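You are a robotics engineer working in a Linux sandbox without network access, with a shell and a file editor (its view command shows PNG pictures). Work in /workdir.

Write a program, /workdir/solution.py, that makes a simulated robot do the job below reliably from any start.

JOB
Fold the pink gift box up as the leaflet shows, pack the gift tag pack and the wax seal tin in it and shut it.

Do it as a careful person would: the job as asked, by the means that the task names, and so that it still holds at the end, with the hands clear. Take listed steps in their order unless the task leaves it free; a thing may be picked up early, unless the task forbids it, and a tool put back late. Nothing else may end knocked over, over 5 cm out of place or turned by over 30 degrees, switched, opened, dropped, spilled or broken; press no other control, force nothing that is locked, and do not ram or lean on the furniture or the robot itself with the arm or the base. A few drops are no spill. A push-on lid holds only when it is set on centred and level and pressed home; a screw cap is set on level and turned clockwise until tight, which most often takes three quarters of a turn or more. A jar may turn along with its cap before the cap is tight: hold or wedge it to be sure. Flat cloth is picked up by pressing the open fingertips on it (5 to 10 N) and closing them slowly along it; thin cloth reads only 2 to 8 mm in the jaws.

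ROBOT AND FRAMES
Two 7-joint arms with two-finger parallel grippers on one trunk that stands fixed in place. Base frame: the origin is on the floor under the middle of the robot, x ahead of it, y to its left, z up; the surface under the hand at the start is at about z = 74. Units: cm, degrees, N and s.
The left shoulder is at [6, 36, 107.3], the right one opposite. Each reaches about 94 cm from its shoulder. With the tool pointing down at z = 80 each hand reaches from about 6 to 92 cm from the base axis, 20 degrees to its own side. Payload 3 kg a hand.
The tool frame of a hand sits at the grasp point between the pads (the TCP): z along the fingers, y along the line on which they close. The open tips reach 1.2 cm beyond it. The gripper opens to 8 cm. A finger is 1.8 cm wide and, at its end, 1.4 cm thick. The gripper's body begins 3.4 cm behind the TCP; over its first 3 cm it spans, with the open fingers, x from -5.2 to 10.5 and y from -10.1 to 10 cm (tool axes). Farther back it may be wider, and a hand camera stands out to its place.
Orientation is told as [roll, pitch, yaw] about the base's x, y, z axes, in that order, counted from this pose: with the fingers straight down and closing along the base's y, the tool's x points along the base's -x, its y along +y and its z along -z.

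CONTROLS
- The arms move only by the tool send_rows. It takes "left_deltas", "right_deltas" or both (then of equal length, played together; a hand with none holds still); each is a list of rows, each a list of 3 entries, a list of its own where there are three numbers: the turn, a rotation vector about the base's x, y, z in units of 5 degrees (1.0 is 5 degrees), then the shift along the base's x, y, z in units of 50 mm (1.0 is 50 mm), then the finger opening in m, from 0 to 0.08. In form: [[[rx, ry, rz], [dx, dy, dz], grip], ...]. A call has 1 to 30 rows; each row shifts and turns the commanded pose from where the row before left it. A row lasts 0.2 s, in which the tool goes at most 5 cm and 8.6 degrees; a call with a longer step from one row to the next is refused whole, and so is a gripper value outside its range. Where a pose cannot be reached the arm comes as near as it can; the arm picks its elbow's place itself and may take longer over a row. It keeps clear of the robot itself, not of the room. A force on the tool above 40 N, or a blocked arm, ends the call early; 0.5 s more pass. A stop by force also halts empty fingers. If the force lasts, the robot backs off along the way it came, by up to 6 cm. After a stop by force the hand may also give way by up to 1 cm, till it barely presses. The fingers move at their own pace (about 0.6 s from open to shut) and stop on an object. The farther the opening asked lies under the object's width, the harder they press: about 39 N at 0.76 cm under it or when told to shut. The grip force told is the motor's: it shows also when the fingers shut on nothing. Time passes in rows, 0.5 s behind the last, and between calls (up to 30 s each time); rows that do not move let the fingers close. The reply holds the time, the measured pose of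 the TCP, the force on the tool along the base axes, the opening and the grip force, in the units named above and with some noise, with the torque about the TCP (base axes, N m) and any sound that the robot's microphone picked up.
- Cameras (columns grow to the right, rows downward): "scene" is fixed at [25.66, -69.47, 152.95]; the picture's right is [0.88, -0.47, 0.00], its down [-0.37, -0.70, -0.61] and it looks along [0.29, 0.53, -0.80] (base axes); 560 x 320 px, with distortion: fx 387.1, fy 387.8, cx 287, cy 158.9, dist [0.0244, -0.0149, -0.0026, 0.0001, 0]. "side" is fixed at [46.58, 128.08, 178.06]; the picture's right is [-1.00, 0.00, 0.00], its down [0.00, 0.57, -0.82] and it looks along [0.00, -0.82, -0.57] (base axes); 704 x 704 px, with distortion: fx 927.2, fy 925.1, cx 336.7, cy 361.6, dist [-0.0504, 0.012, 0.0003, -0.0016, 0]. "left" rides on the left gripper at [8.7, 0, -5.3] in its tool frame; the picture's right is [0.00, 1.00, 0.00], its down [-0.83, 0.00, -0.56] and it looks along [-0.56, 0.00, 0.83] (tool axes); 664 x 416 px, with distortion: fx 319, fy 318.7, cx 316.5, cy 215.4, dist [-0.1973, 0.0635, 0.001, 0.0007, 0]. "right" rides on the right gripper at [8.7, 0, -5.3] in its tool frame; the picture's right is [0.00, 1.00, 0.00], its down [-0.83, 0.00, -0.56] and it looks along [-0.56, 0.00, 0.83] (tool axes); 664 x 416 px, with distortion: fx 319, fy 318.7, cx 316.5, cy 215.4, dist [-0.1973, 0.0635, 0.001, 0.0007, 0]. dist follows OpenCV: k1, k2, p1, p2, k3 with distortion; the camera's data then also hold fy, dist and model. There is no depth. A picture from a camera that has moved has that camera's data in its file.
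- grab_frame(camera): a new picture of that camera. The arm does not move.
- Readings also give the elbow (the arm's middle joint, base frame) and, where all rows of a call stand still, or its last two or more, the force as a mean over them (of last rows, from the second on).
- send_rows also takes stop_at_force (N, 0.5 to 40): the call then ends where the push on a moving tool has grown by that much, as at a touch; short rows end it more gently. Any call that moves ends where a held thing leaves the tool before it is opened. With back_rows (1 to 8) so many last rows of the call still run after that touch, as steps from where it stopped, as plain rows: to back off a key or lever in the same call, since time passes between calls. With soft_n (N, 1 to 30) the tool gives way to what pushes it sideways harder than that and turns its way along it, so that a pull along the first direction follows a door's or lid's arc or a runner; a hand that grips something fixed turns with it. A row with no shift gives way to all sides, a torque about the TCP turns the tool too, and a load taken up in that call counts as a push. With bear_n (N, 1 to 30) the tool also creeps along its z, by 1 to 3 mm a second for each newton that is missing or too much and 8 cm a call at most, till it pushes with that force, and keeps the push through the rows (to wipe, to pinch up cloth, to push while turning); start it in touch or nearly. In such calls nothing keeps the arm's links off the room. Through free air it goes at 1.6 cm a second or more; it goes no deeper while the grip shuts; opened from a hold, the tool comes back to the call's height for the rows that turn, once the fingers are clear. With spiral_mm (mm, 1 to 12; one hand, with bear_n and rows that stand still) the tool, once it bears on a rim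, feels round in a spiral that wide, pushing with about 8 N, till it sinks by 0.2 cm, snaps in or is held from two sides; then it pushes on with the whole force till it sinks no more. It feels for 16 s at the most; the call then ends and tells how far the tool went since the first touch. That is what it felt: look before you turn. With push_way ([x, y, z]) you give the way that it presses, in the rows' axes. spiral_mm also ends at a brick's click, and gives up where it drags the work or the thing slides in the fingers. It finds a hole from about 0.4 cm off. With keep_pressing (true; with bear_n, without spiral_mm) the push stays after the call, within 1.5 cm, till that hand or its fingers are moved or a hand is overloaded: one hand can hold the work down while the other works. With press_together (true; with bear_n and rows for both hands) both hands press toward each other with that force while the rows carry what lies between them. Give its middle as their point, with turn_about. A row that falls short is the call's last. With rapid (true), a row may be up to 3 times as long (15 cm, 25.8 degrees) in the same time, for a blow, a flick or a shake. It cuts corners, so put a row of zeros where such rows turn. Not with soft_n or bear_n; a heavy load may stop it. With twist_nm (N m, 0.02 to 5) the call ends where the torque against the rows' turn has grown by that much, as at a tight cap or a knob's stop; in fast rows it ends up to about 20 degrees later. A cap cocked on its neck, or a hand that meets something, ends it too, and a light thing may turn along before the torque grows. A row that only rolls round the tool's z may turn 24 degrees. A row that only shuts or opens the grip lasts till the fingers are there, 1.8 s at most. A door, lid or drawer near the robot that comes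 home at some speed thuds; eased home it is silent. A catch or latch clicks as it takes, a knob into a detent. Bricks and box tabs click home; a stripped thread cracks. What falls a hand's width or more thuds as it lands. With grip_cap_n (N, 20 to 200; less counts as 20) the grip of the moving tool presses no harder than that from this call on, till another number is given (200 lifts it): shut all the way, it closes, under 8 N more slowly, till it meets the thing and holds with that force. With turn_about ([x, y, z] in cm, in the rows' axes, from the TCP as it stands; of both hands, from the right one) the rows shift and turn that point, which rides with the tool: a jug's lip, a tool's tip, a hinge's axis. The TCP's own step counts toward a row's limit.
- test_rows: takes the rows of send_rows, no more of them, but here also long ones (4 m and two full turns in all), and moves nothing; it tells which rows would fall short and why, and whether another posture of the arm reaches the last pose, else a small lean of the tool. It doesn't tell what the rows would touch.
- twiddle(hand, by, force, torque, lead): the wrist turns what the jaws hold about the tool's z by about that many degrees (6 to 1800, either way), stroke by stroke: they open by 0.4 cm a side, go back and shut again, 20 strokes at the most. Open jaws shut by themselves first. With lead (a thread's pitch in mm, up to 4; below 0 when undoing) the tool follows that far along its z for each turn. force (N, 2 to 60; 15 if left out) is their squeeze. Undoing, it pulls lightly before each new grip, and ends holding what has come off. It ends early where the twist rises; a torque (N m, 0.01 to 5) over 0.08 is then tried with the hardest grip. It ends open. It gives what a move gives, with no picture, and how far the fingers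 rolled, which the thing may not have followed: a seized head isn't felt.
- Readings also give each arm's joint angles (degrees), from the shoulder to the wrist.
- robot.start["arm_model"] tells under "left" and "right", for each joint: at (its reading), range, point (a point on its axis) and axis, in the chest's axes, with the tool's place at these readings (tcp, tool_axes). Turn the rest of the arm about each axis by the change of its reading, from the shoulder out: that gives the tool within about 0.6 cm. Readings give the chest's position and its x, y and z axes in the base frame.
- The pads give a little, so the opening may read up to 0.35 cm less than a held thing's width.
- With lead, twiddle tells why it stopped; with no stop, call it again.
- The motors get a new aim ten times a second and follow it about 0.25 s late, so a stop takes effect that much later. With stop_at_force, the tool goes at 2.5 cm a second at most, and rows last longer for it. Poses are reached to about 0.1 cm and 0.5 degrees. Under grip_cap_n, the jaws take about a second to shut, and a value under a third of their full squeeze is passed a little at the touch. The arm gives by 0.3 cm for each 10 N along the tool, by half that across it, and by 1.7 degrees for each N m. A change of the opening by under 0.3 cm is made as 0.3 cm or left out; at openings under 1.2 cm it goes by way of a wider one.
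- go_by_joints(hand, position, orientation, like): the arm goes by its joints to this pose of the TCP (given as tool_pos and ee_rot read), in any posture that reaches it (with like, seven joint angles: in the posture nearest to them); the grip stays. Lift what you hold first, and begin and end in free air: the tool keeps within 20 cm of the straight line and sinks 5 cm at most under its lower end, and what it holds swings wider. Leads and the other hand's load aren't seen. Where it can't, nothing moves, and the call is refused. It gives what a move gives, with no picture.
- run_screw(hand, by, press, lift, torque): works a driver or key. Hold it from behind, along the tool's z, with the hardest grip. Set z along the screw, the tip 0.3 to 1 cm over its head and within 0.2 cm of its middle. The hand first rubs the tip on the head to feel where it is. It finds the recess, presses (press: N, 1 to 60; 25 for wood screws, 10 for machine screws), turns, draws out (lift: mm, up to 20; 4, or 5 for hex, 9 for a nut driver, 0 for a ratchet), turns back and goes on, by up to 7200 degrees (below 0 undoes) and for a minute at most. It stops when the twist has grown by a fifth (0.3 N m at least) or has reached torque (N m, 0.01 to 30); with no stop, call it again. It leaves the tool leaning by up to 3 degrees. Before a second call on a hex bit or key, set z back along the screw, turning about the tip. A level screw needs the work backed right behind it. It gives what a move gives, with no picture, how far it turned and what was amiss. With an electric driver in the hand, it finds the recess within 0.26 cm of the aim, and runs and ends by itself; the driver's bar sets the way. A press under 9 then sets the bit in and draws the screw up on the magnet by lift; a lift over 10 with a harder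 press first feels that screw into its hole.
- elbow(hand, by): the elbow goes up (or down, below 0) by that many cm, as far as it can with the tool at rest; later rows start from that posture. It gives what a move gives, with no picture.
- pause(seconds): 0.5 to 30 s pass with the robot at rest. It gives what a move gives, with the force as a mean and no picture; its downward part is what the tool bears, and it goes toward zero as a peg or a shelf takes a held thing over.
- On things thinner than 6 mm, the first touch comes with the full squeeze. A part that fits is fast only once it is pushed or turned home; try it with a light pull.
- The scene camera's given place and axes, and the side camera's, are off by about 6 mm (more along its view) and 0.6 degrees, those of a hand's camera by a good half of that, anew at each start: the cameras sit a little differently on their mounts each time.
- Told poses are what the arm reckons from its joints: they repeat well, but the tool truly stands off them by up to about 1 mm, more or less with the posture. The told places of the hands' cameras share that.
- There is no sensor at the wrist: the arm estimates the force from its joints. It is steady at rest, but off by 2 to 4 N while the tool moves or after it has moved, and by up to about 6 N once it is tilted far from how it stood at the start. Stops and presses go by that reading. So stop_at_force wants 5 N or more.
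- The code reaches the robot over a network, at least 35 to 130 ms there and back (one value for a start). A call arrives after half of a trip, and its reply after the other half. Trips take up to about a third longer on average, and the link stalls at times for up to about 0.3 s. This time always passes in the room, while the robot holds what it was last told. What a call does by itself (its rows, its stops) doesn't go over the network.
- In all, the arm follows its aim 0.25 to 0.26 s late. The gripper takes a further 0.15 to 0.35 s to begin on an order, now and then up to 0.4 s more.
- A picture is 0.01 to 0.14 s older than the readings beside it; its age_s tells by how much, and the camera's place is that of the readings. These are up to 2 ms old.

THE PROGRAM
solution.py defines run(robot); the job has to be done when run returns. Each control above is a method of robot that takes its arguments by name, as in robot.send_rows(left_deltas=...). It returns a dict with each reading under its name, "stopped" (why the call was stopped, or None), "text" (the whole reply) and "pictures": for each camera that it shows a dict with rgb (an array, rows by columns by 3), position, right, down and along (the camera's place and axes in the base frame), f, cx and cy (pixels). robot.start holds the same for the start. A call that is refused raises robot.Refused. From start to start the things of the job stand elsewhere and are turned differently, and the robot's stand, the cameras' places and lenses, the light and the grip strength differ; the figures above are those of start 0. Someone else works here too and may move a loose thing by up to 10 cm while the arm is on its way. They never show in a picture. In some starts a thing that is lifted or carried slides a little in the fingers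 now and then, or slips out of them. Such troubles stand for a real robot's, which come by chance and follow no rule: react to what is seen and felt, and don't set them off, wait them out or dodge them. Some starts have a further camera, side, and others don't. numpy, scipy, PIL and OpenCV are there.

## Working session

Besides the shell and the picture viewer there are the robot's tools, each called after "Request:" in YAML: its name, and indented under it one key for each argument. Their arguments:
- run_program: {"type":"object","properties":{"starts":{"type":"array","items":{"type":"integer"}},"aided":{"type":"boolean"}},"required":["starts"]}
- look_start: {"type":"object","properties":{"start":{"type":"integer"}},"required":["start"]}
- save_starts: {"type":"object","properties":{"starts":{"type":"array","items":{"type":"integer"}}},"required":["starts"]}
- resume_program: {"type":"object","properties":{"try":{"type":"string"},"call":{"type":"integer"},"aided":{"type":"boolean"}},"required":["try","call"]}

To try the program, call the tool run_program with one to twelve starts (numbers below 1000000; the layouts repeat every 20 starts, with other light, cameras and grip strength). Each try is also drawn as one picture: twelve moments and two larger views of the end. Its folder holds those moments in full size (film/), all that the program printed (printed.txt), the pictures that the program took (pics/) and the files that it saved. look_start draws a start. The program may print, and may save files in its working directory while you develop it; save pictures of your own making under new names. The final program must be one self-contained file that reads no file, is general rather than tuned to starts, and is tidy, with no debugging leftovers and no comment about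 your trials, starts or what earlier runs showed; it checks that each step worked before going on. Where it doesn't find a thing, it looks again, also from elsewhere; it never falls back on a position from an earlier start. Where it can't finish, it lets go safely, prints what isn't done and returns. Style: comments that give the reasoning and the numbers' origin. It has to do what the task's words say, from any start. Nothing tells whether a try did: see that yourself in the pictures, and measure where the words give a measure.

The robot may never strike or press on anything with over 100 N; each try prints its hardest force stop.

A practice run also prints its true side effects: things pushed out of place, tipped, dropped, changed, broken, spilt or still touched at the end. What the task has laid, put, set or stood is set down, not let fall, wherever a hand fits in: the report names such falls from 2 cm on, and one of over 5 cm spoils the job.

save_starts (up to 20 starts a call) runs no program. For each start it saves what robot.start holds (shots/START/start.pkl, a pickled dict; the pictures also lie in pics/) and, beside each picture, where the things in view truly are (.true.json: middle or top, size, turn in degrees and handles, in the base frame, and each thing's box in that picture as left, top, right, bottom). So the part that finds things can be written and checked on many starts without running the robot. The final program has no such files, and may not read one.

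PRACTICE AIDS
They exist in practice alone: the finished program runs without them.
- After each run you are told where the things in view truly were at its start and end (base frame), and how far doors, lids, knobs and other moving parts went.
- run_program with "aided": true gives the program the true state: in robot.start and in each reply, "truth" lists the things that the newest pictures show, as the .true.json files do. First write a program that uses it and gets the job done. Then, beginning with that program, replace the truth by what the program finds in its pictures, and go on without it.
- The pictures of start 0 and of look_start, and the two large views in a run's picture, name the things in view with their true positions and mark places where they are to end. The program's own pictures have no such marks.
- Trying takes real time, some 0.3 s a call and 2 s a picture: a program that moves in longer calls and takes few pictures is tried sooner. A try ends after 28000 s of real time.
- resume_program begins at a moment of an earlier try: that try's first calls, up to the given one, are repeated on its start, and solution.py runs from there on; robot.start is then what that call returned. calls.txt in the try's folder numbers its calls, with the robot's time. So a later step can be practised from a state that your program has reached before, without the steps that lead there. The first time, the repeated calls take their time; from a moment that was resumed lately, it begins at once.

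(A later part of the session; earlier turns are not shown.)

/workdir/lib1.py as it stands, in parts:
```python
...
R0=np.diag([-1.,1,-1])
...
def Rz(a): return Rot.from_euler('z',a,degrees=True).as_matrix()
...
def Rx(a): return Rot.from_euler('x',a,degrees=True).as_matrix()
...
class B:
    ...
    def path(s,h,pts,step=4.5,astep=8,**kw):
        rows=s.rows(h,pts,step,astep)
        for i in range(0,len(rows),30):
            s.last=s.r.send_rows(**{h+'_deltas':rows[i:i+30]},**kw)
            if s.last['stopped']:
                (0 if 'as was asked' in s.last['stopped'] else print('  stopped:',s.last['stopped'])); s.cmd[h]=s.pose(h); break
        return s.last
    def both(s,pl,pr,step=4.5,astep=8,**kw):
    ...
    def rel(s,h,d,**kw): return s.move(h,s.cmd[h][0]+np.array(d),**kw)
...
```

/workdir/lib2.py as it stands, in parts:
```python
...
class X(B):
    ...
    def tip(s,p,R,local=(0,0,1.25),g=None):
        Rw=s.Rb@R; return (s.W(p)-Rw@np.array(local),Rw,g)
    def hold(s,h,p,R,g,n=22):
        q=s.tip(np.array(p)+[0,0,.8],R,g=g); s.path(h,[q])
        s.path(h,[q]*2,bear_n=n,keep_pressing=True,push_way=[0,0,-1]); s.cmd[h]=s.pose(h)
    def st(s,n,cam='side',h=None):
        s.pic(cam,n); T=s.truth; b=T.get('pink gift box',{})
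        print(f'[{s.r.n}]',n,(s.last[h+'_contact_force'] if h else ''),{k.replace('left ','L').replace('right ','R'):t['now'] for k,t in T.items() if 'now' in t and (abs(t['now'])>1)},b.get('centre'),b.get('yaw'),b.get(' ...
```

Request:
run_program:
  starts: [4]
  aided: true

```text
start 4: the program ran to its end; ended at 61 s after 27 calls; force stops 0; side effects: gift box is still touched; picture: runs/013_start4/film.png
truly, at the start (base frame, cm): pink gift box middle [47.8, -7.8, 74.1], turned -180.0 degrees; gift tag pack middle [37.2, 15.1, 74.8], turned -24.0 degrees; pink gift box inside top [47.8, -8.0, 74.3], turned -180.0 degrees; wax seal tin middle [51.5, 15.2, 74.8], turned -75.0 degrees; pink gift box back wall middle [47.8, -17.6, 74.1], turned to -0.0 degrees (shut 90.0, open 0.0); pink gift box lid middle [47.9, -26.9, 74.1], turned to 0.0 degrees (shut 90.0, open 0.0); pink gift box left back ear middle [58.1, -17.5, 74.1], turned to 0.0 degrees (shut 90.0, open 0.0); pink gift box left lid wing middle [57.2, -27.1, 74.1], turned to 0.0 degrees (shut 90.0, open 0.0); pink gift box right back ear middle [37.5, -17.6, 74.1], turned to 0.0 degrees (shut 90.0, open 0.0); pink gift box right lid wing middle [38.6, -27.3, 74.1], turned to 0.0 degrees (shut 90.0, open 0.0); pink gift box lid flap middle [48.0, -35.8, 74.1], turned to 0.0 degrees (shut 90.0, open 0.0); pink gift box left side middle [58.1, -7.7, 74.1], turned to 0.0 degrees (shut 90.0, open 0.0); pink gift box right side middle [37.4, -7.9, 74.1], turned to 0.0 degrees (shut 90.0, open 0.0); pink gift box front wall middle [47.7, 2.0, 74.1], turned to -0.0 degrees (shut 90.0, open 0.0); pink gift box left front ear middle [58.0, 2.3, 74.1], turned to -0.0 degrees (shut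 90.0, open 0.0); pink gift box wall top middle [47.7, 4.5, 74.1], turned to -0.0 degrees (shut 90.0, open 0.0)
truly, at the end (base frame, cm): pink gift box middle [47.8, -7.9, 74.1], turned 180.0 degrees; gift tag pack middle [37.2, 15.1, 74.8], turned -24.0 degrees; pink gift box inside top [47.8, -8.1, 74.3], turned 180.0 degrees; wax seal tin middle [51.5, 15.2, 74.8], turned -75.0 degrees; pink gift box front wall middle [47.8, 1.9, 74.2], turned to 0.1 degrees (shut 90.0, open 0.0); pink gift box left back ear middle [57.1, -17.7, 75.9], turned to 0.0 degrees (shut 90.0, open 0.0); pink gift box wall top middle [47.8, 4.4, 74.2], turned to -0.0 degrees (shut 90.0, open 0.0); pink gift box right side middle [37.5, -7.9, 74.1], turned to 0.1 degrees (shut 90.0, open 0.0); pink gift box left side middle [57.1, -7.9, 75.9], turned to 55.8 degrees (shut 90.0, open 0.0); pink gift box right front ear middle [37.5, 2.1, 74.2], turned to 0.0 degrees (shut 90.0, open 0.0); pink gift box inner wall middle [47.8, 6.9, 74.2], turned to -0.0 degrees (shut 90.0, open 0.0); pink gift box left front ear middle [57.2, 2.1, 75.9], turned to 0.0 degrees (shut 90.0, open 0.0); pink gift box back wall middle [47.8, -17.7, 74.1], turned to 0.0 degrees (shut 90.0, open 0.0); pink gift box right back ear middle [37.5, -17.6, 74.2], turned to 0.1 degrees (shut 90.0, open 0.0); pink gift box left lid wing middle [57.1, -27.3, 74.2], turned to -0.0 degrees (shut 90.0, open 0.0); pink gift box lid middle [47.7, -27.0, 74.2], turned to -0.0 degrees (shut 90.0, open 0.0)
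truly, parts that move: pink gift box back wall turns from 90 (shut) to 0 (open) degrees: -0 at the start, -0 to -0 on the way, 0 at the end; pink gift box lid turns from 90 (shut) to 0 (open) degrees: 0 at the start, 0 to 0 on the way, -0 at the end; pink gift box left back ear turns from 90 (shut) to 0 (open) degrees: 0 at the start, 0 to 0 on the way, 0 at the end; pink gift box left lid wing turns from 90 (shut) to 0 (open) degrees: 0 at the start, 0 to 0 on the way, -0 at the end; pink gift box right back ear turns from 90 (shut) to 0 (open) degrees: 0 at the start, 0 to 0.1 on the way, 0.1 at the end; pink gift box right lid wing turns from 90 (shut) to 0 (open) degrees: 0 at the start, 0 to 0 on the way, 0 at the end; pink gift box lid flap turns from 90 (shut) to 0 (open) degrees: 0 at the start, 0 to 0 on the way, 0 at the end; pink gift box left side turns from 90 (shut) to 0 (open) degrees: 0 at the start, 0 to 108.7 on the way, 55.8 at the end
w0 -0.010000000000005116
edge 12.37860761811413
[10] lift [8.1, -4.1, -0.8] {'Lside': 36.6} [47.7, -7.9, 74.1] 180.0 0
[12] rel [-0.7, -0.7, 0.7] {'Lside': 12.9} [47.7, -7.9, 74.1] 180.0 0
[14] up [5.1, -0.9, 4.1] {'Lside': 87.8} [47.7, -7.9, 74.1] 180.0 0
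[16] o90 [4.5, -0.9, 4.3] {'Lside': 88.3} [47.7, -7.9, 74.1] 180.0 0
[18] r90 [0.3, -0.5, 0.2] {'Lside': 58.1} [47.7, -7.9, 74.1] 180.0 0
[22] r90b [-1.5, -0.9, -0.5] {'Lside': 58.6} [47.8, -7.9, 74.1] 180.0 0
[24] o112 [5.3, -0.7, 1.4] {'Lside': 108.7} [47.8, -7.9, 74.1] 180.0 0
[26] r112 [-0.4, -0.1, 0.4] {'Lside': 58.6} [47.8, -7.9, 74.1] 180.0 0
```

```bash
cd /workdir && ls && cat lib1.py lib2.py e.py && cat kin.py vis.py mk.sh
```

```text
e.py
kin.py
lib0.py
lib1.py
lib2.py
mk.sh
pics
runs
shots
solution.py
start0
tmp
vis.py
import numpy as np, cv2, pickle
from scipy.spatial.transform import Rotation as Rot
R0=np.diag([-1.,1,-1])
def rot_of(rpy): return Rot.from_euler('xyz',rpy,degrees=True).as_matrix()@R0
def rpy_of(R): return Rot.from_matrix(R@R0).as_euler('xyz',degrees=True)
def Rz(a): return Rot.from_euler('z',a,degrees=True).as_matrix()
def Ry(a): return Rot.from_euler('y',a,degrees=True).as_matrix()
def Rx(a): return Rot.from_euler('x',a,degrees=True).as_matrix()
CAM=np.array([8.7,0,-5.3])
np.set_printoptions(precision=2,suppress=True)
H=('left','right')
class B:
    def __init__(s,robot):
        s.r=robot; s.last=robot.start; s.g={h:min(8,s.last[h+'_opening']) for h in H}
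        s.cmd={h:s.pose(h) for h in H}; s.n=0
    def pose(s,h): return np.array(s.last[h+'_tool_pos']),rot_of(s.last[h+'_ee_rot'])
    def F(s,h): return np.array(s.last[h+'_contact_force'])
    def rows(s,h,pts,step,astep):
        p0,Ra=s.cmd[h]; out=[]
        for w in pts:
            p=np.array(w[0],float); R=Ra if len(w)<2 or w[1] is None else w[1]
            if len(w)>2 and w[2] is not None: s.g[h]=w[2]
            d=p-p0; rv=Rot.from_matrix(R@Ra.T).as_rotvec(degrees=True)
            n=int(max(1,np.ceil(np.linalg.norm(d)/step),np.ceil(np.linalg.norm(rv)/astep)))
            out+=[[list(rv/n/5),list(d/n/5),s.g[h]/100] for i in range(n)]
            p0,Ra=p,R
        s.cmd[h]=(p0,Ra); return out
    def path(s,h,pts,step=4.5,astep=8,**kw):
        rows=s.rows(h,pts,step,astep)
        for i in range(0,len(rows),30):
            s.last=s.r.send_rows(**{h+'_deltas':rows[i:i+30]},**kw)
            if s.last['stopped']:
                (0 if 'as was asked' in s.last['stopped'] else print('  stopped:',s.last['stopped'])); s.cmd[h]=s.pose(h); break
        return s.last
    def both(s,pl,pr,step=4.5,astep=8,**kw):
        a=s.rows('left',pl,step,astep); b=s.rows('right',pr,step,astep)
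        n=max(len(a),len(b))
        a+=[[[0,0,0],[0,0,0],s.g['left']/100]]*(n-len(a)); b+=[[[0,0,0],[0,0,0],s.g['right']/100]]*(n-len(b))
        for i in range(0,n,30):
            s.last=s.r.send_rows(left_deltas=a[i:i+30],right_deltas=b[i:i+30],**kw)
            if s.last['stopped']:
                print('  stopped:',s.last['stopped']); s.cmd={h:s.pose(h) for h in H}; break
        return s.last
    def move(s,h,p,R=None,g=None,**kw): return s.path(h,[(p,R,g)],**kw)
    def rel(s,h,d,**kw): return s.move(h,s.cmd[h][0]+np.array(d),**kw)
    def show(s,h,tag=''):
        print(tag,h,'t',s.last['time_s'],'pos',s.last[h+'_tool_pos'],'cmd',s.cmd[h][0],'rot',s.last[h+'_ee_rot'],'F',s.last[h+'_contact_force'],'op',s.last[h+'_opening'])
    def pic(s,c,name=None):
        r=s.r.grab_frame(camera=c); s.truth={t['name'].replace('pink gift box ',''):t for t in r.get('truth',[])}
        if name:
            pickle.dump(r['pictures'][c],open(name+'.pkl','wb'))
            cv2.imwrite(name+'.png',r['pictures'][c]['rgb'][:,:,::-1])
        return r
    def ang(s,c,name=None):
        s.pic(c,name); T=s.truth; b=T.get('pink gift box',{})
        print('   ANG',name,{k:t['now'] for k,t in T.items() if 'now' in t and (abs(t['now'])>0.5)},b.get('centre'),b.get('yaw'),b.get('tilt'))
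def unit(v): v=np.array(v,float); return v/np.linalg.norm(v)
class Log:
    def __init__(s,robot): s._r=robot; s.start=robot.start; s.Refused=robot.Refused; s.n=0; s.f=open('joints.txt','w')
    def __getattr__(s,k):
        f=getattr(s._r,k)
        def g(**kw):
            r=f(**kw); s.n+=1
            if 'left_joint angles' in r and 'right_joint angles' in r:
                jl,jr=r['left_joint angles'],r['right_joint angles']
                s.f.write(f"{s.n} {k} {jl} {jr} {gap(jl,jr,r['left_opening'],r['right_opening'])}\n"); s.f.flush()
            return r
        return g
class X(B):
    def __init__(s,robot,c=(47.8,-7.8),yaw=0.4):
        super().__init__(Log(robot)); s.setbox(c,yaw)
    def setbox(s,c,yaw): s.c=np.array([c[0],c[1],74.]); s.Rb=Rz(yaw)
    def W(s,p): return s.c+s.Rb@np.array(p,float)
    def tip(s,p,R,local=(0,0,1.25),g=None):
        Rw=s.Rb@R; return (s.W(p)-Rw@np.array(local),Rw,g)
    def hold(s,h,p,R,g,n=22):
        q=s.tip(np.array(p)+[0,0,.8],R,g=g); s.path(h,[q])
        s.path(h,[q]*2,bear_n=n,keep_pressing=True,push_way=[0,0,-1]); s.cmd[h]=s.pose(h)
    def st(s,n,cam='side',h=None):
        s.pic(cam,n); T=s.truth; b=T.get('pink gift box',{})
        print(f'[{s.r.n}]',n,(s.last[h+'_contact_force'] if h else ''),{k.replace('left ','L').replace('right ','R'):t['now'] for k,t in T.items() if 'now' in t and (abs(t['now'])>1)},b.get('centre'),b.get('yaw'),b.get('tilt'))
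def side(b,h,sg,v,R,L=4.35,u0=8.15,over=112,test=False):
    loc=np.array([0,1.35*np.sign(-(R@[0,1,0])[0]*sg),1.25])
    def T(u,w): return b.tip([sg*u,v,w],R,loc)
    b.path(h,[T(u0+L+.7,6),T(u0+L+.7,2),T(u0+L+.7,1),T(u0+L+.7,.5)]); b.rel(h,[0,0,-1],stop_at_force=5,step=.15); b.rel(h,[0,0,.05]); w0=b.cmd[h][0][2]-75.25; print('w0',w0)
    b.rel(h,b.Rb@[-sg*1.5,0,0],stop_at_force=5,step=.1)
    e=sg*((b.cmd[h][0]+b.cmd[h][1]@loc-b.c)@b.Rb)[0]; print('edge',e); d=e-u0-L+.08
    def A(a,k,dz): a=np.radians(a); return T(u0+d+L*np.cos(a)+.15*np.sin(a)-k,max(0,L*np.sin(a)-dz))
    b.path(h,[A(0,.3,0),A(2,.45,0),A(5,.55,0)]+[A(a,.65,0) for a in (10,15,20,25,30,35)])
    b.st('lift',h,h)
    b.path(h,[T(u0+L+.6,2.5),T(u0+L+.6,1),T(u0+L+.6,.4)]); b.st('rel',h,h)
    b.path(h,[A(a,.15,.8) for a in range(13,91,7)]); b.st('up',h,h)
    w=3.0
    for o in ((90,over) if test else (over,)):
        b.path(h,[T(u0+.15/np.cos(np.radians(o-90))-(w-.15)*np.tan(np.radians(o-90))-.15,w)],step=.4); b.st(f'o{o}',h,h)
        b.path(h,[T(u0+2.2,w)]); b.st(f'r{o}',h,h)
        if o==90:
            b.path(h,[T(u0,w)],step=.4); b.r.pause(seconds=30); b.path(h,[T(u0+2.2,w)]); b.st(f'r{o}b',h,h)
    b.path(h,[T(u0+2.2,8)])
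def run(robot):
    b=X(robot)
    RL=Rx(-17)@Rz(-90)@R0; RR=Rz(90)@R0
    b.both([([47.8,20,95],RL,4)],[([61,-20,95],RR,0)])
    b.both([b.tip([-2.2,3.5,4],RL,g=7)],[b.tip([15,-6,7],RR)])
    b.hold('left',[-2.2,3.5,.3],RL,7,27)
    side(b,'right',1,-6,RR,test=True)
import numpy as np
from scipy.spatial.transform import Rotation as Rot
DH=[(0,33.3,0),(0,0,-90),(0,31.6,90),(8.25,0,90),(-8.25,38.4,-90),(0,0,90),(8.8,0,90)]
MIR=np.diag([1.,-1,1])
QLO=np.array([-164,-99,-164,6,-164,-33,-209.]); QHI=np.array([164,99,164,174,164,179,119.])
def frames(r):
    q=np.radians([r[0],r[1],r[2],-r[3],r[4],180-r[5],r[6]+45])
    T=np.eye(4); T[:3,3]=[6,-36,74]; out=[]
    for (a,d,al),t in zip(DH,q):
        ca,sa,c,s=np.cos(np.radians(al)),np.sin(np.radians(al)),np.cos(t),np.sin(t)
        T=T@np.array([[c,-s,0,a],[s*ca,c*ca,-sa,-d*sa],[s*sa,c*sa,ca,d*ca],[0,0,0,1]]); out.append(T)
    c,s=np.cos(np.radians(135)),np.sin(np.radians(135))
    out.append(T@np.array([[c,-s,0,0],[s,c,0,0],[0,0,1,20.7],[0,0,0,1]]))
    return out
SG=np.array([1,1,1,-1,1,-1,1.])
def ik(h,p,R,r,it=40):
    p=np.array(p,float)
    if h=='left': p=MIR@p; R=MIR@R@MIR
    r=np.array(r,float)
    for _ in range(it):
        F=frames(r); T=F[-1]
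        e=np.r_[p-T[:3,3],20*Rot.from_matrix(R@T[:3,:3].T).as_rotvec()]
        if np.linalg.norm(e)<.02: break
        J=np.array([np.r_[np.cross(f[:3,2],T[:3,3]-f[:3,3]),20*f[:3,2]]*s for f,s in zip(F,SG)]).T
        e*=min(1,6/np.linalg.norm(e))
        W=np.array([1,1,.1,1,1,1,1]); r=np.clip(r+np.degrees(W*(J.T@np.linalg.solve((J*W)@J.T+.5*np.eye(6),e))),QLO,QHI)
    return r,np.linalg.norm(e)
def line(a,b,r,n): return [(*p,r) for p in np.linspace(a,b,n)]
SPH={2:line((0,0,-10),(0,0,-6),6,2)+line((8.25,2,0),(8.25,6,0),5.6,2)+[(4,3,-3,6)],
   3:line((0,0,2),(0,0,6),5.6,2)+line((-8.25,6,0),(-8.25,9.5,0),6,2)+[(-4,3,3,6)],
   4:line((0,0,-23),(0,3,-18),5.5,2)+line((0,7,-14),(0,9.5,-5),3.6,4)+[(0,4,0,5.4),(0,8,0,5)],
   5:[(0,0,0,5.2),(4.4,0,0.5,5)]+line((8.8,-1,0),(8.8,4,0),4.6,3),
   6:[(0,0,6.5,4.6),(3.5,3.5,8,2.5),(5.5,5.5,8.5,2.2)],
   7:line((0,-8,-5.7),(0,8,-5.7),2.5,7)+line((0,-8,-8),(0,8,-8),2.5,7)+[(-3.7,0,-5.5,2.3),(-3.7,0,-7.3,2.3),(8.9,0,-6.2,2.5),(4,0,-8.3,1),(6,0,-7.5,1)]}
def spheres(h,r,g=0):
    F=frames(r); out=[]; names=[]
    for k,L in SPH.items():
        if k==7: L=L+[(0,s*(g/2+.7),.4,1.2) for s in(-1,1)]+[(0,s*(g/2+1.6),-1.8,1.5) for s in(-1,1)]
        L=np.array(L); out.append(np.c_[L[:,:3]@F[k][:3,:3].T+F[k][:3,3],L[:,3]]); names+=[(k+1,i) for i in range(len(L))]
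    S=np.vstack(out)
    if h=='left': S[:,1]*=-1
    return S,names
def gap(rl,rr,gl=0,gr=0):
    A,na=spheres('left',rl,gl); Bs,nb=spheres('right',rr,gr)
    D=np.linalg.norm(A[:,None,:3]-Bs[None,:,:3],axis=2)-A[:,None,3]-Bs[None,:,3]
    i,j=np.unravel_index(D.argmin(),D.shape); return round(float(D[i,j]),1),na[i],nb[j]
HOME=[10,0,5,130,0,48,12]
def check(pl,Rl,pr,Rr,gl=0,gr=0):
    rl,el=ik('left',pl,Rl,HOME,200); rr,er=ik('right',pr,Rr,HOME,200)
    return gap(rl,rr,gl,gr),rl.round(),rr.round(),round(el,2),round(er,2)
import numpy as np, cv2, pickle, json
def project(pic,P):
    P=np.asarray(P,float); d=P-np.asarray(pic['position'])
    z=d@np.asarray(pic['along']); x=d@np.asarray(pic['right'])/z; y=d@np.asarray(pic['down'])/z
    k1,k2,p1,p2,k3=pic.get('dist',[0]*5); r2=x*x+y*y; f=1+k1*r2+k2*r2*r2+k3*r2**3
    xd=x*f+2*p1*x*y+p2*(r2+2*x*x); yd=y*f+p1*(r2+2*y*y)+2*p2*x*y
    return np.stack([pic['f']*xd+pic['cx'],pic.get('fy',pic['f'])*yd+pic['cy']],-1)
def ortho(pic,c,yaw,xr,yr,z,res):
    # image columns along local y, rows along local x
    xs=np.arange(xr[0],xr[1],res); ys=np.arange(yr[0],yr[1],res)
    Y,X=np.meshgrid(ys,xs); a=np.radians(yaw)
    P=np.stack([c[0]+X*np.cos(a)-Y*np.sin(a),c[1]+X*np.sin(a)+Y*np.cos(a),np.full_like(X,z)],-1)
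    uv=project(pic,P).astype(np.float32)
    return cv2.remap(np.ascontiguousarray(pic['rgb'][:,:,::-1]),uv[...,0],uv[...,1],cv2.INTER_CUBIC)
def grid(im,xr,yr,res):
    im=im.copy()
    for x in range(int(np.ceil(xr[0])),int(xr[1])+1):
        r=int(round((x-xr[0])/res)); cv2.line(im,(0,r),(12,r),(0,0,0),1); cv2.putText(im,str(x),(14,r+4),0,.4,(0,0,0))
        for y in range(int(np.ceil(yr[0])),int(yr[1])+1): cv2.circle(im,(int(round((y-yr[0])/res)),r),1,(255,0,0),-1)
    for y in range(int(np.ceil(yr[0])),int(yr[1])+1):
        c=int(round((y-yr[0])/res)); cv2.line(im,(c,0),(c,12),(0,0,0),1); cv2.putText(im,str(y),(c-6,24),0,.4,(0,0,0))
    return im
cat lib1.py kin.py lib2.py $1 > solution.py
```

View /workdir/start0/pics/000_side.png

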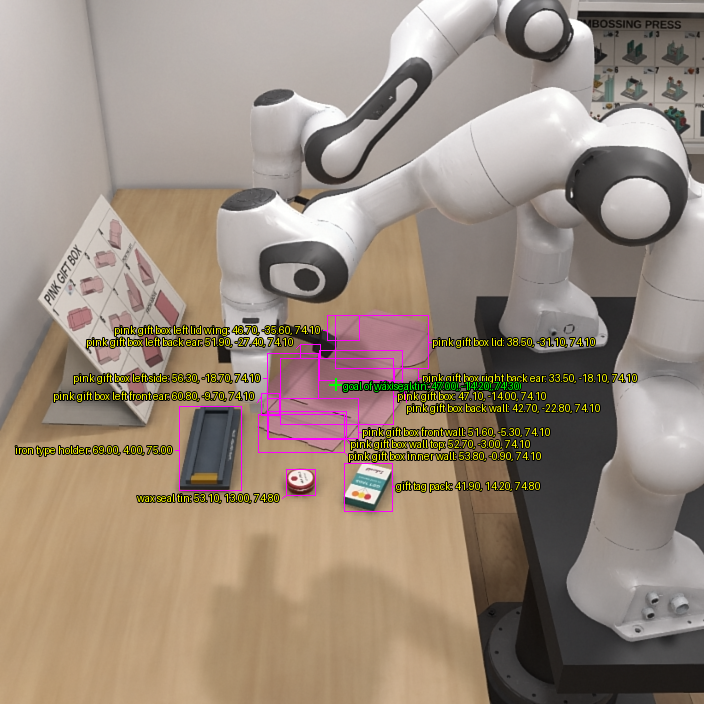

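```bash
cd /workdir && ls runs runs/013* runs/013*/film tmp pics | head -120; cat runs/013*/printed.txt; cat shots/4/pics/000_side.true.json 2>/dev/null | head -c 5000; ls shots/4 shots/4/pics
```

```text
pics:

runs:
002_start4
003_start4
004_start4
005_start4
006_start4
007_start4
008_start4
009_start4
010_start4
011_start4
012_start4
013_start4

runs/013_start4:
calls.txt
film
film.png
joints.txt
lift.pkl
lift.png
o112.pkl
o112.png
o90.pkl
o90.png
pics
printed.txt
r112.pkl
r112.png
r90.pkl
r90.png
r90b.pkl
r90b.png
rel.pkl
rel.png
solution.py
up.pkl
up.png

runs/013_start4/film:
00_0s.png
01_5s.png
02_5s.png
03_10s.png
04_16s.png
05_16s.png
06_22s.png
07_22s.png
08_55s.png
09_61s.png
10_61s.png
11_61s.png

tmp:
l.png
m.py
o.png
o1.png
o2.png
o3.png
p.png
scenes0.png
scenes1.png
w0 -0.010000000000005116
edge 12.37860761811413
[10] lift [8.1, -4.1, -0.8] {'Lside': 36.6} [47.7, -7.9, 74.1] 180.0 0
[12] rel [-0.7, -0.7, 0.7] {'Lside': 12.9} [47.7, -7.9, 74.1] 180.0 0
[14] up [5.1, -0.9, 4.1] {'Lside': 87.8} [47.7, -7.9, 74.1] 180.0 0
[16] o90 [4.5, -0.9, 4.3] {'Lside': 88.3} [47.7, -7.9, 74.1] 180.0 0
[18] r90 [0.3, -0.5, 0.2] {'Lside': 58.1} [47.7, -7.9, 74.1] 180.0 0
[22] r90b [-1.5, -0.9, -0.5] {'Lside': 58.6} [47.8, -7.9, 74.1] 180.0 0
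[24] o112 [5.3, -0.7, 1.4] {'Lside': 108.7} [47.8, -7.9, 74.1] 180.0 0
[26] r112 [-0.4, -0.1, 0.4] {'Lside': 58.6} [47.8, -7.9, 74.1] 180.0 0
{"time_s": 0.0, "things": [{"name": "pink gift box", "centre": [47.8, -7.8, 74.1], "size": [16.3, 15.3, 0.3], "yaw": -180.0, "tilt": 0, "foot_top_z": [74.0, 74.3], "box": [216, 334, 347, 448]}, {"name": "gift tag pack", "centre": [37.2, 15.1, 74.8], "size": [5.2, 9.0, 1.7], "yaw": -24.0, "tilt": 0, "foot_top_z": [74.0, 75.7], "box": [331, 272, 385, 305]}, {"name": "pink gift box inside", "top": [47.8, -8.0, 74.3], "size": [13.6, 11.6], "yaw": -180.0}, {"name": "wax seal tin", "centre": [51.5, 15.2, 74.8], "size": [4.8, 4.8, 1.7], "yaw": -75.0, "tilt": 0, "foot_top_z": [74.0, 75.7], "box": [391, 325, 420, 352]}, {"name": "pink gift box back wall", "centre": [47.8, -17.6, 74.1], "moves": "turns", "axis": [-1.0, -0.01, 0.0], "pivot": [47.8, -15.4, 74.1], "now": -0.0, "shut_open": [90.0, 0.0], "box": [192, 375, 266, 463]}, {"name": "pink gift box lid", "centre": [47.9, -26.9, 74.1], "moves": "turns", "axis": [-1.0, -0.01, 0.0], "pivot": [47.8, -19.7, 74.1], "now": 0.0, "shut_open": [90.0, 0.0], "box": [112, 389, 240, 511]}, {"name": "pink gift box left back ear", "centre": [58.1, -17.5, 74.1], "handles": [[57.3, -19.3, 74.1]], "moves": "turns", "axis": [-1.0, -0.01, 0.0], "pivot": [58.2, -15.0, 74.1], "now": 0.0, "shut_open": [90.0, 0.0], "box": [240, 448, 281, 479]}, {"name": "pink gift box left lid wing", "centre": [57.2, -27.1, 74.1], "handles": [[58.3, -28.1, 74.1]], "moves": "turns", "axis": [0.01, -1.0, 0.0], "pivot": [55.6, -26.9, 74.1], "now": 0.0, "shut_open": [90.0, 0.0], "box": [158, 462, 238, 522]}, {"name": "pink gift box right back ear", "centre": [37.5, -17.6, 74.1], "handles": [[38.0, -19.4, 74.1]], "moves": "turns", "axis":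 [-1.0, -0.01, 0.0], "pivot": [37.4, -15.2, 74.1], "now": 0.0, "shut_open": [90.0, 0.0], "box": [183, 357, 217, 388]}, {"name": "pink gift box right lid wing", "centre": [38.6, -27.3, 74.1], "handles": [[37.5, -28.2, 74.1]], "moves": "turns", "axis": [-0.01, 1.0, 0.0], "pivot": [40.2, -27.0, 74.1], "now": 0.0, "shut_open": [90.0, 0.0], "box": [116, 386, 190, 430]}, {"name": "pink gift box lid flap", "centre": [48.0, -35.8, 74.1], "handles": [[48.0, -36.7, 74.1]], "moves": "turns", "axis": [-1.0, -0.01, 0.0], "pivot": [48.0, -34.0, 74.1], "now": 0.0, "shut_open": [90.0, 0.0], "box": [96, 434, 152, 514]}, {"name": "pink gift box left side", "centre": [58.1, -7.7, 74.1], "moves": "turns", "axis": [0.01, -1.0, 0.0], "pivot": [55.9, -7.7, 74.1], "now": 0.0, "shut_open": [90.0, 0.0], "box": [267, 401, 361, 468]}, {"name": "pink gift box right side", "centre": [37.4, -7.9, 74.1], "moves": "turns", "axis": [-0.01, 1.0, 0.0], "pivot": [39.6, -7.8, 74.1], "now": 0.0, "shut_open": [90.0, 0.0], "box": [206, 319, 292, 374]}, {"name": "pink gift box front wall", "centre": [47.7, 2.0, 74.1], "moves": "turns", "axis": [1.0, 0.01, 0.0], "pivot": [47.7, -0.1, 74.1], "now": -0.0, "shut_open": [90.0, 0.0], "box": [294, 323, 370, 401]}, {"name": "pink gift box left front ear", "centre": [58.0, 2.3, 74.1], "handles": [[57.1, 4.4, 74.1]], "moves": "turns", "axis": [1.0, 0.01, 0.0], "pivot": [58.1, -0.4, 74.1], "now": -0.0, "shut_open": [90.0, 0.0], "box": [347, 386, 384, 420]}, {"name": "pink gift box wall top", "centre": [47.7, 4.5, 74.1], "moves": "turns", "axis": [1.0, 0.01, 0.0], "pivot": [47.7, 4.2, 74.1], "now": -0.0, "shut_open": [90.0, 0.0], "box": [316, 323, 371, 387]}]}shots/4:
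pics
start.pkl

shots/4/pics:
000_left.json
000_left.png
000_left.true.json
000_right.json
000_right.png
000_right.true.json
000_scene.json
000_scene.png
000_scene.true.json
000_side.json
000_side.png
000_side.true.json
```

```bash
cd /workdir && python -c "
import cv2,numpy as np
n=['up','r90','r90b','o112','r112']
ims=[cv2.imread(f'runs/013_start4/{k}.png') for k in n]
ims.append(np.zeros_like(ims[0]))
cv2.imwrite('tmp/o.png',np.vstack([np.hstack(ims[0:2]),np.hstack(ims[2:4]),np.hstack(ims[4:6])]))
"; cat runs/013_start4/calls.txt | cut -c1-200; grep -l -i leaflet -r runs/*/printed.txt; ls runs/002_start4 runs/002_start4/pics
```

```text
1 3.0 s send_rows
2 5.0 s send_rows
3 5.8 s send_rows
4 6.8 s send_rows
5 8.2 s send_rows
6 10.3 s send_rows
7 11.1 s send_rows
8 13.8 s send_rows
9 16.2 s send_rows
10 16.3 s grab_frame
11 17.5 s send_rows
12 17.6 s grab_frame
13 20.6 s send_rows
14 20.8 s grab_frame
15 21.8 s send_rows
16 21.9 s grab_frame
17 22.7 s send_rows
18 22.8 s grab_frame
19 24.6 s send_rows
20 55.2 s pause
21 56.0 s send_rows
22 56.1 s grab_frame
23 58.5 s send_rows
24 58.6 s grab_frame
25 59.5 s send_rows
26 59.6 s grab_frame
27 60.6 s send_rows
runs/002_start4:
calls.txt
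film
film.png
leaf0.pkl
leaf0.png
pics
printed.txt
solution.py
top0.pkl
top0.png
top1.pkl
top1.png
top2.pkl
top2.png
top3.pkl
top3.png
top4.pkl
top4.png
top5.pkl
top5.png
top6.pkl
top6.png

runs/002_start4/pics:
000_left.json
000_left.png
000_right.json
000_right.png
000_scene.json
000_scene.png
000_side.json
000_side.png
003_right.json
003_right.png
006_right.json
006_right.png
008_right.json
008_right.png
010_right.json
010_right.png
013_right.json
013_right.png
015_right.json
015_right.png
017_right.json
017_right.png
021_right.json
021_right.png
```

View /workdir/tmp/o.png

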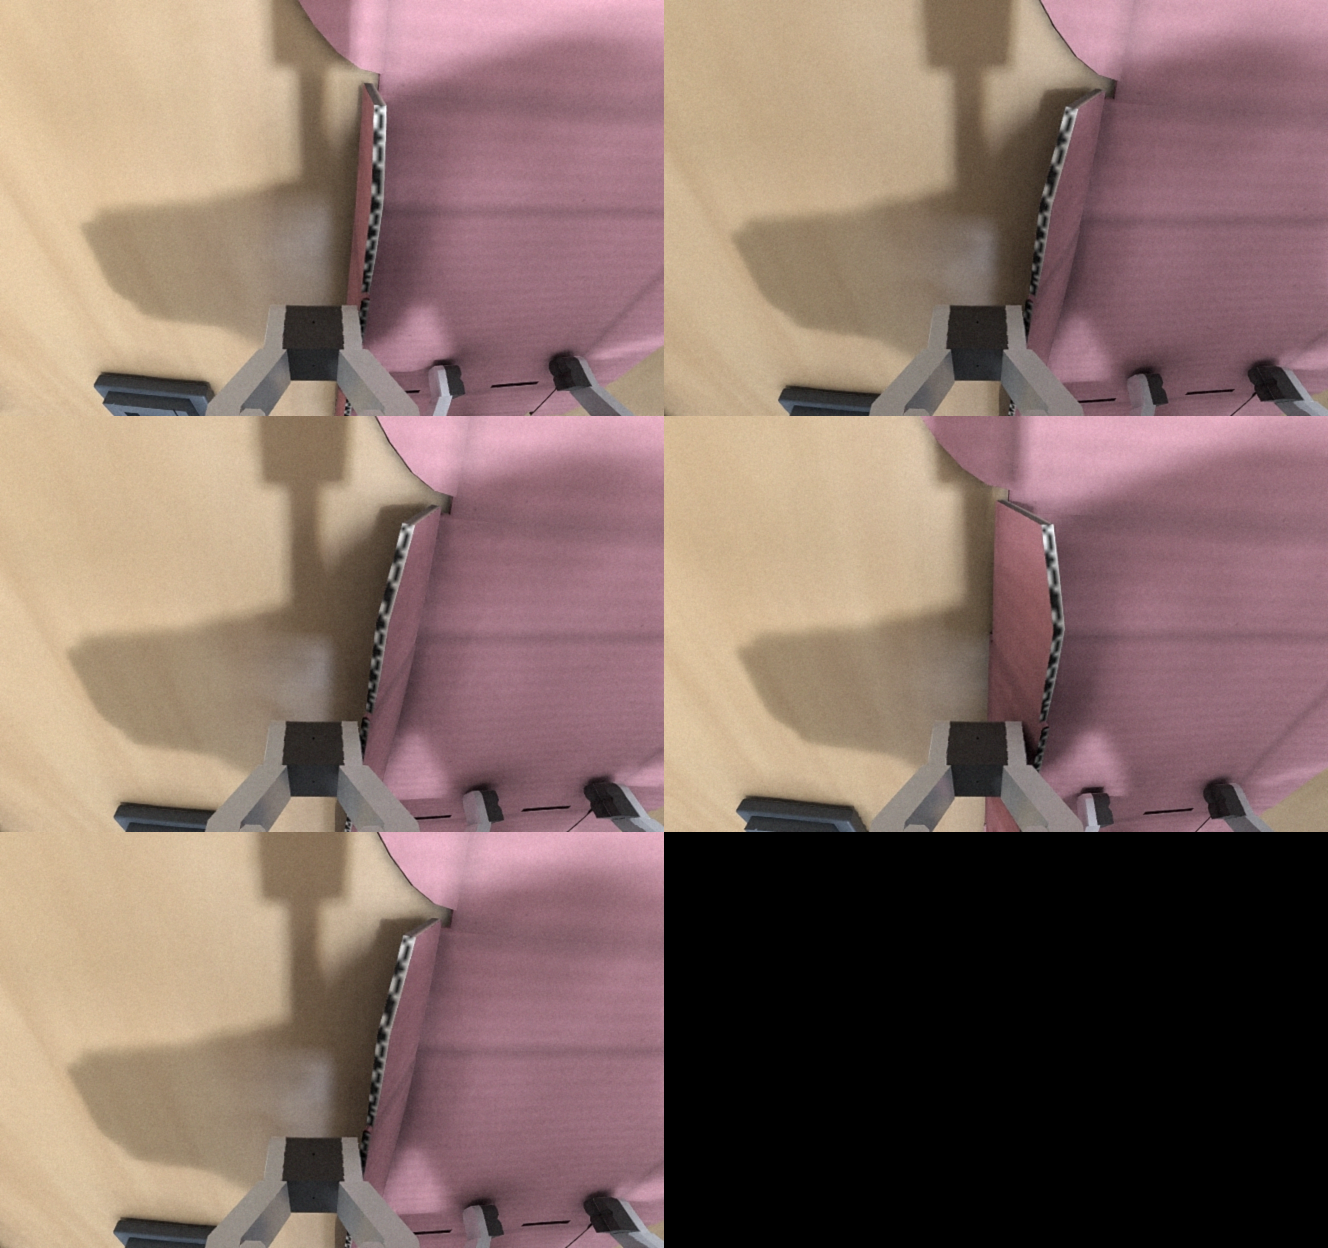

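View /workdir/tmp/l.png

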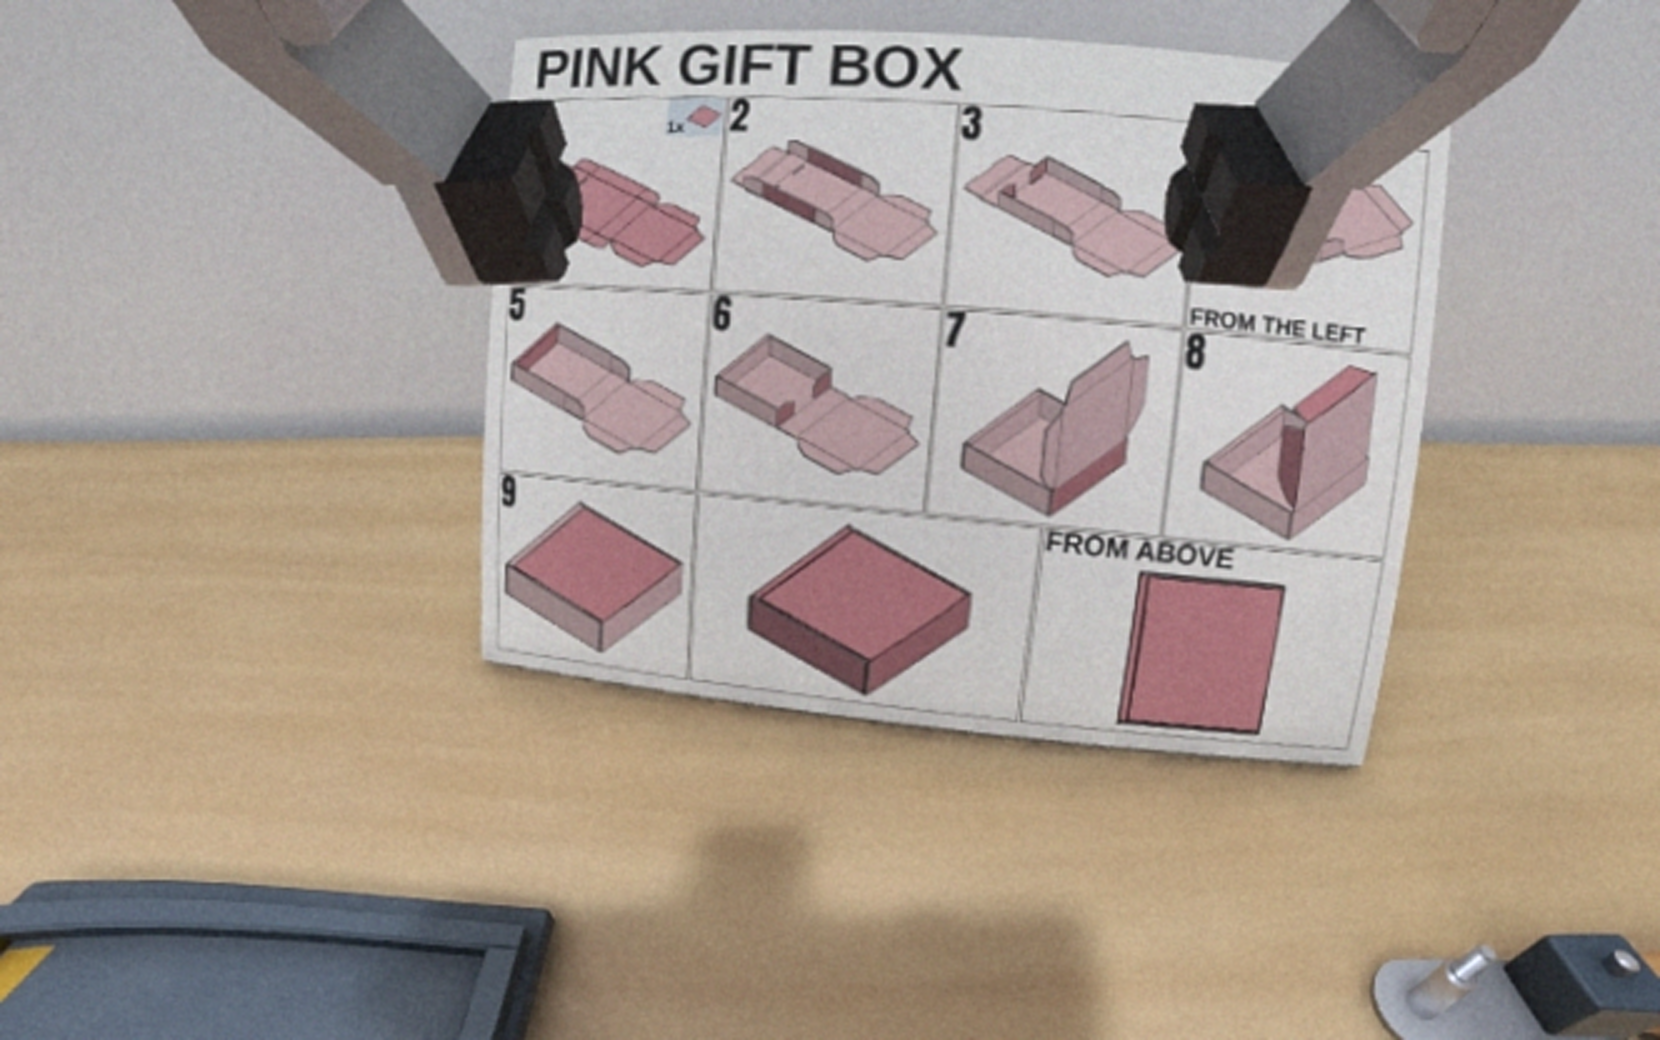

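```bash
cd /workdir && cat > e.py <<'EOF'
def side(b,h,sg,v,R,L=4.35,u0=8.15):
    loc=np.array([0,1.35*np.sign(-(R@[0,1,0])[0]*sg),1.25])
    def T(u,w): return b.tip([sg*u,v,w],R,loc)
    b.path(h,[T(u0+L+.7,6),T(u0+L+.7,2),T(u0+L+.7,1),T(u0+L+.7,.5)]); b.rel(h,[0,0,-1],stop_at_force=5,step=.15); b.rel(h,[0,0,.05]); w0=b.cmd[h][0][2]-75.25
    b.rel(h,b.Rb@[-sg*1.5,0,0],stop_at_force=5,step=.1)
    e=sg*((b.cmd[h][0]+b.cmd[h][1]@loc-b.c)@b.Rb)[0]; print('edge',e); d=e-u0-L+.08
    def A(a,k,dz): a=np.radians(a); return T(u0+d+L*np.cos(a)+.15*np.sin(a)-k,max(0,L*np.sin(a)-dz))
    b.path(h,[A(0,.3,0),A(2,.45,0),A(5,.55,0)]+[A(a,.65,0) for a in (10,15,20,25,30,35)])
    b.st('lift',h,h)
    b.path(h,[T(u0+L+1,2.5)]); b.st('rel',h,h)
    def C(a,r=3.2): a=np.radians(a); return T(u0+r*np.cos(a)+.15*np.sin(a),.15+r*np.sin(a)-.15*np.cos(a))
    for o in (60,90,90,120,120,150,175,175):
        b.path(h,[T(u0+L+1,4),T(u0+L+1,1),T(u0+L+1,.4)])
        pts=[A(a,.15,.8) for a in range(13,min(o,90)+1,11)]+[C(a) for a in list(range(100,o,10))+[o] if a>90]
        b.path(h,pts); b.st(f'o{o}',h,h)
        b.path(h,pts[::-2]+[T(u0+L+1,2)]); b.st(f'r{o}',h,h)
    b.r.pause(seconds=30); b.st('late',h,h)
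def run(robot):
    b=X(robot)
    RL=Rx(-17)@Rz(-90)@R0; RR=Rz(90)@R0
    b.both([([47.8,20,95],RL,4)],[([61,-20,95],RR,0)])
    b.both([b.tip([-3.2,4.0,4],RL,g=7)],[b.tip([15,-6,7],RR)])
    b.hold('left',[-3.2,4.0,.3],RL,7,27)
    side(b,'right',1,-6,RR)
EOF
sh mk.sh e.py
```

```text
(no output)
```

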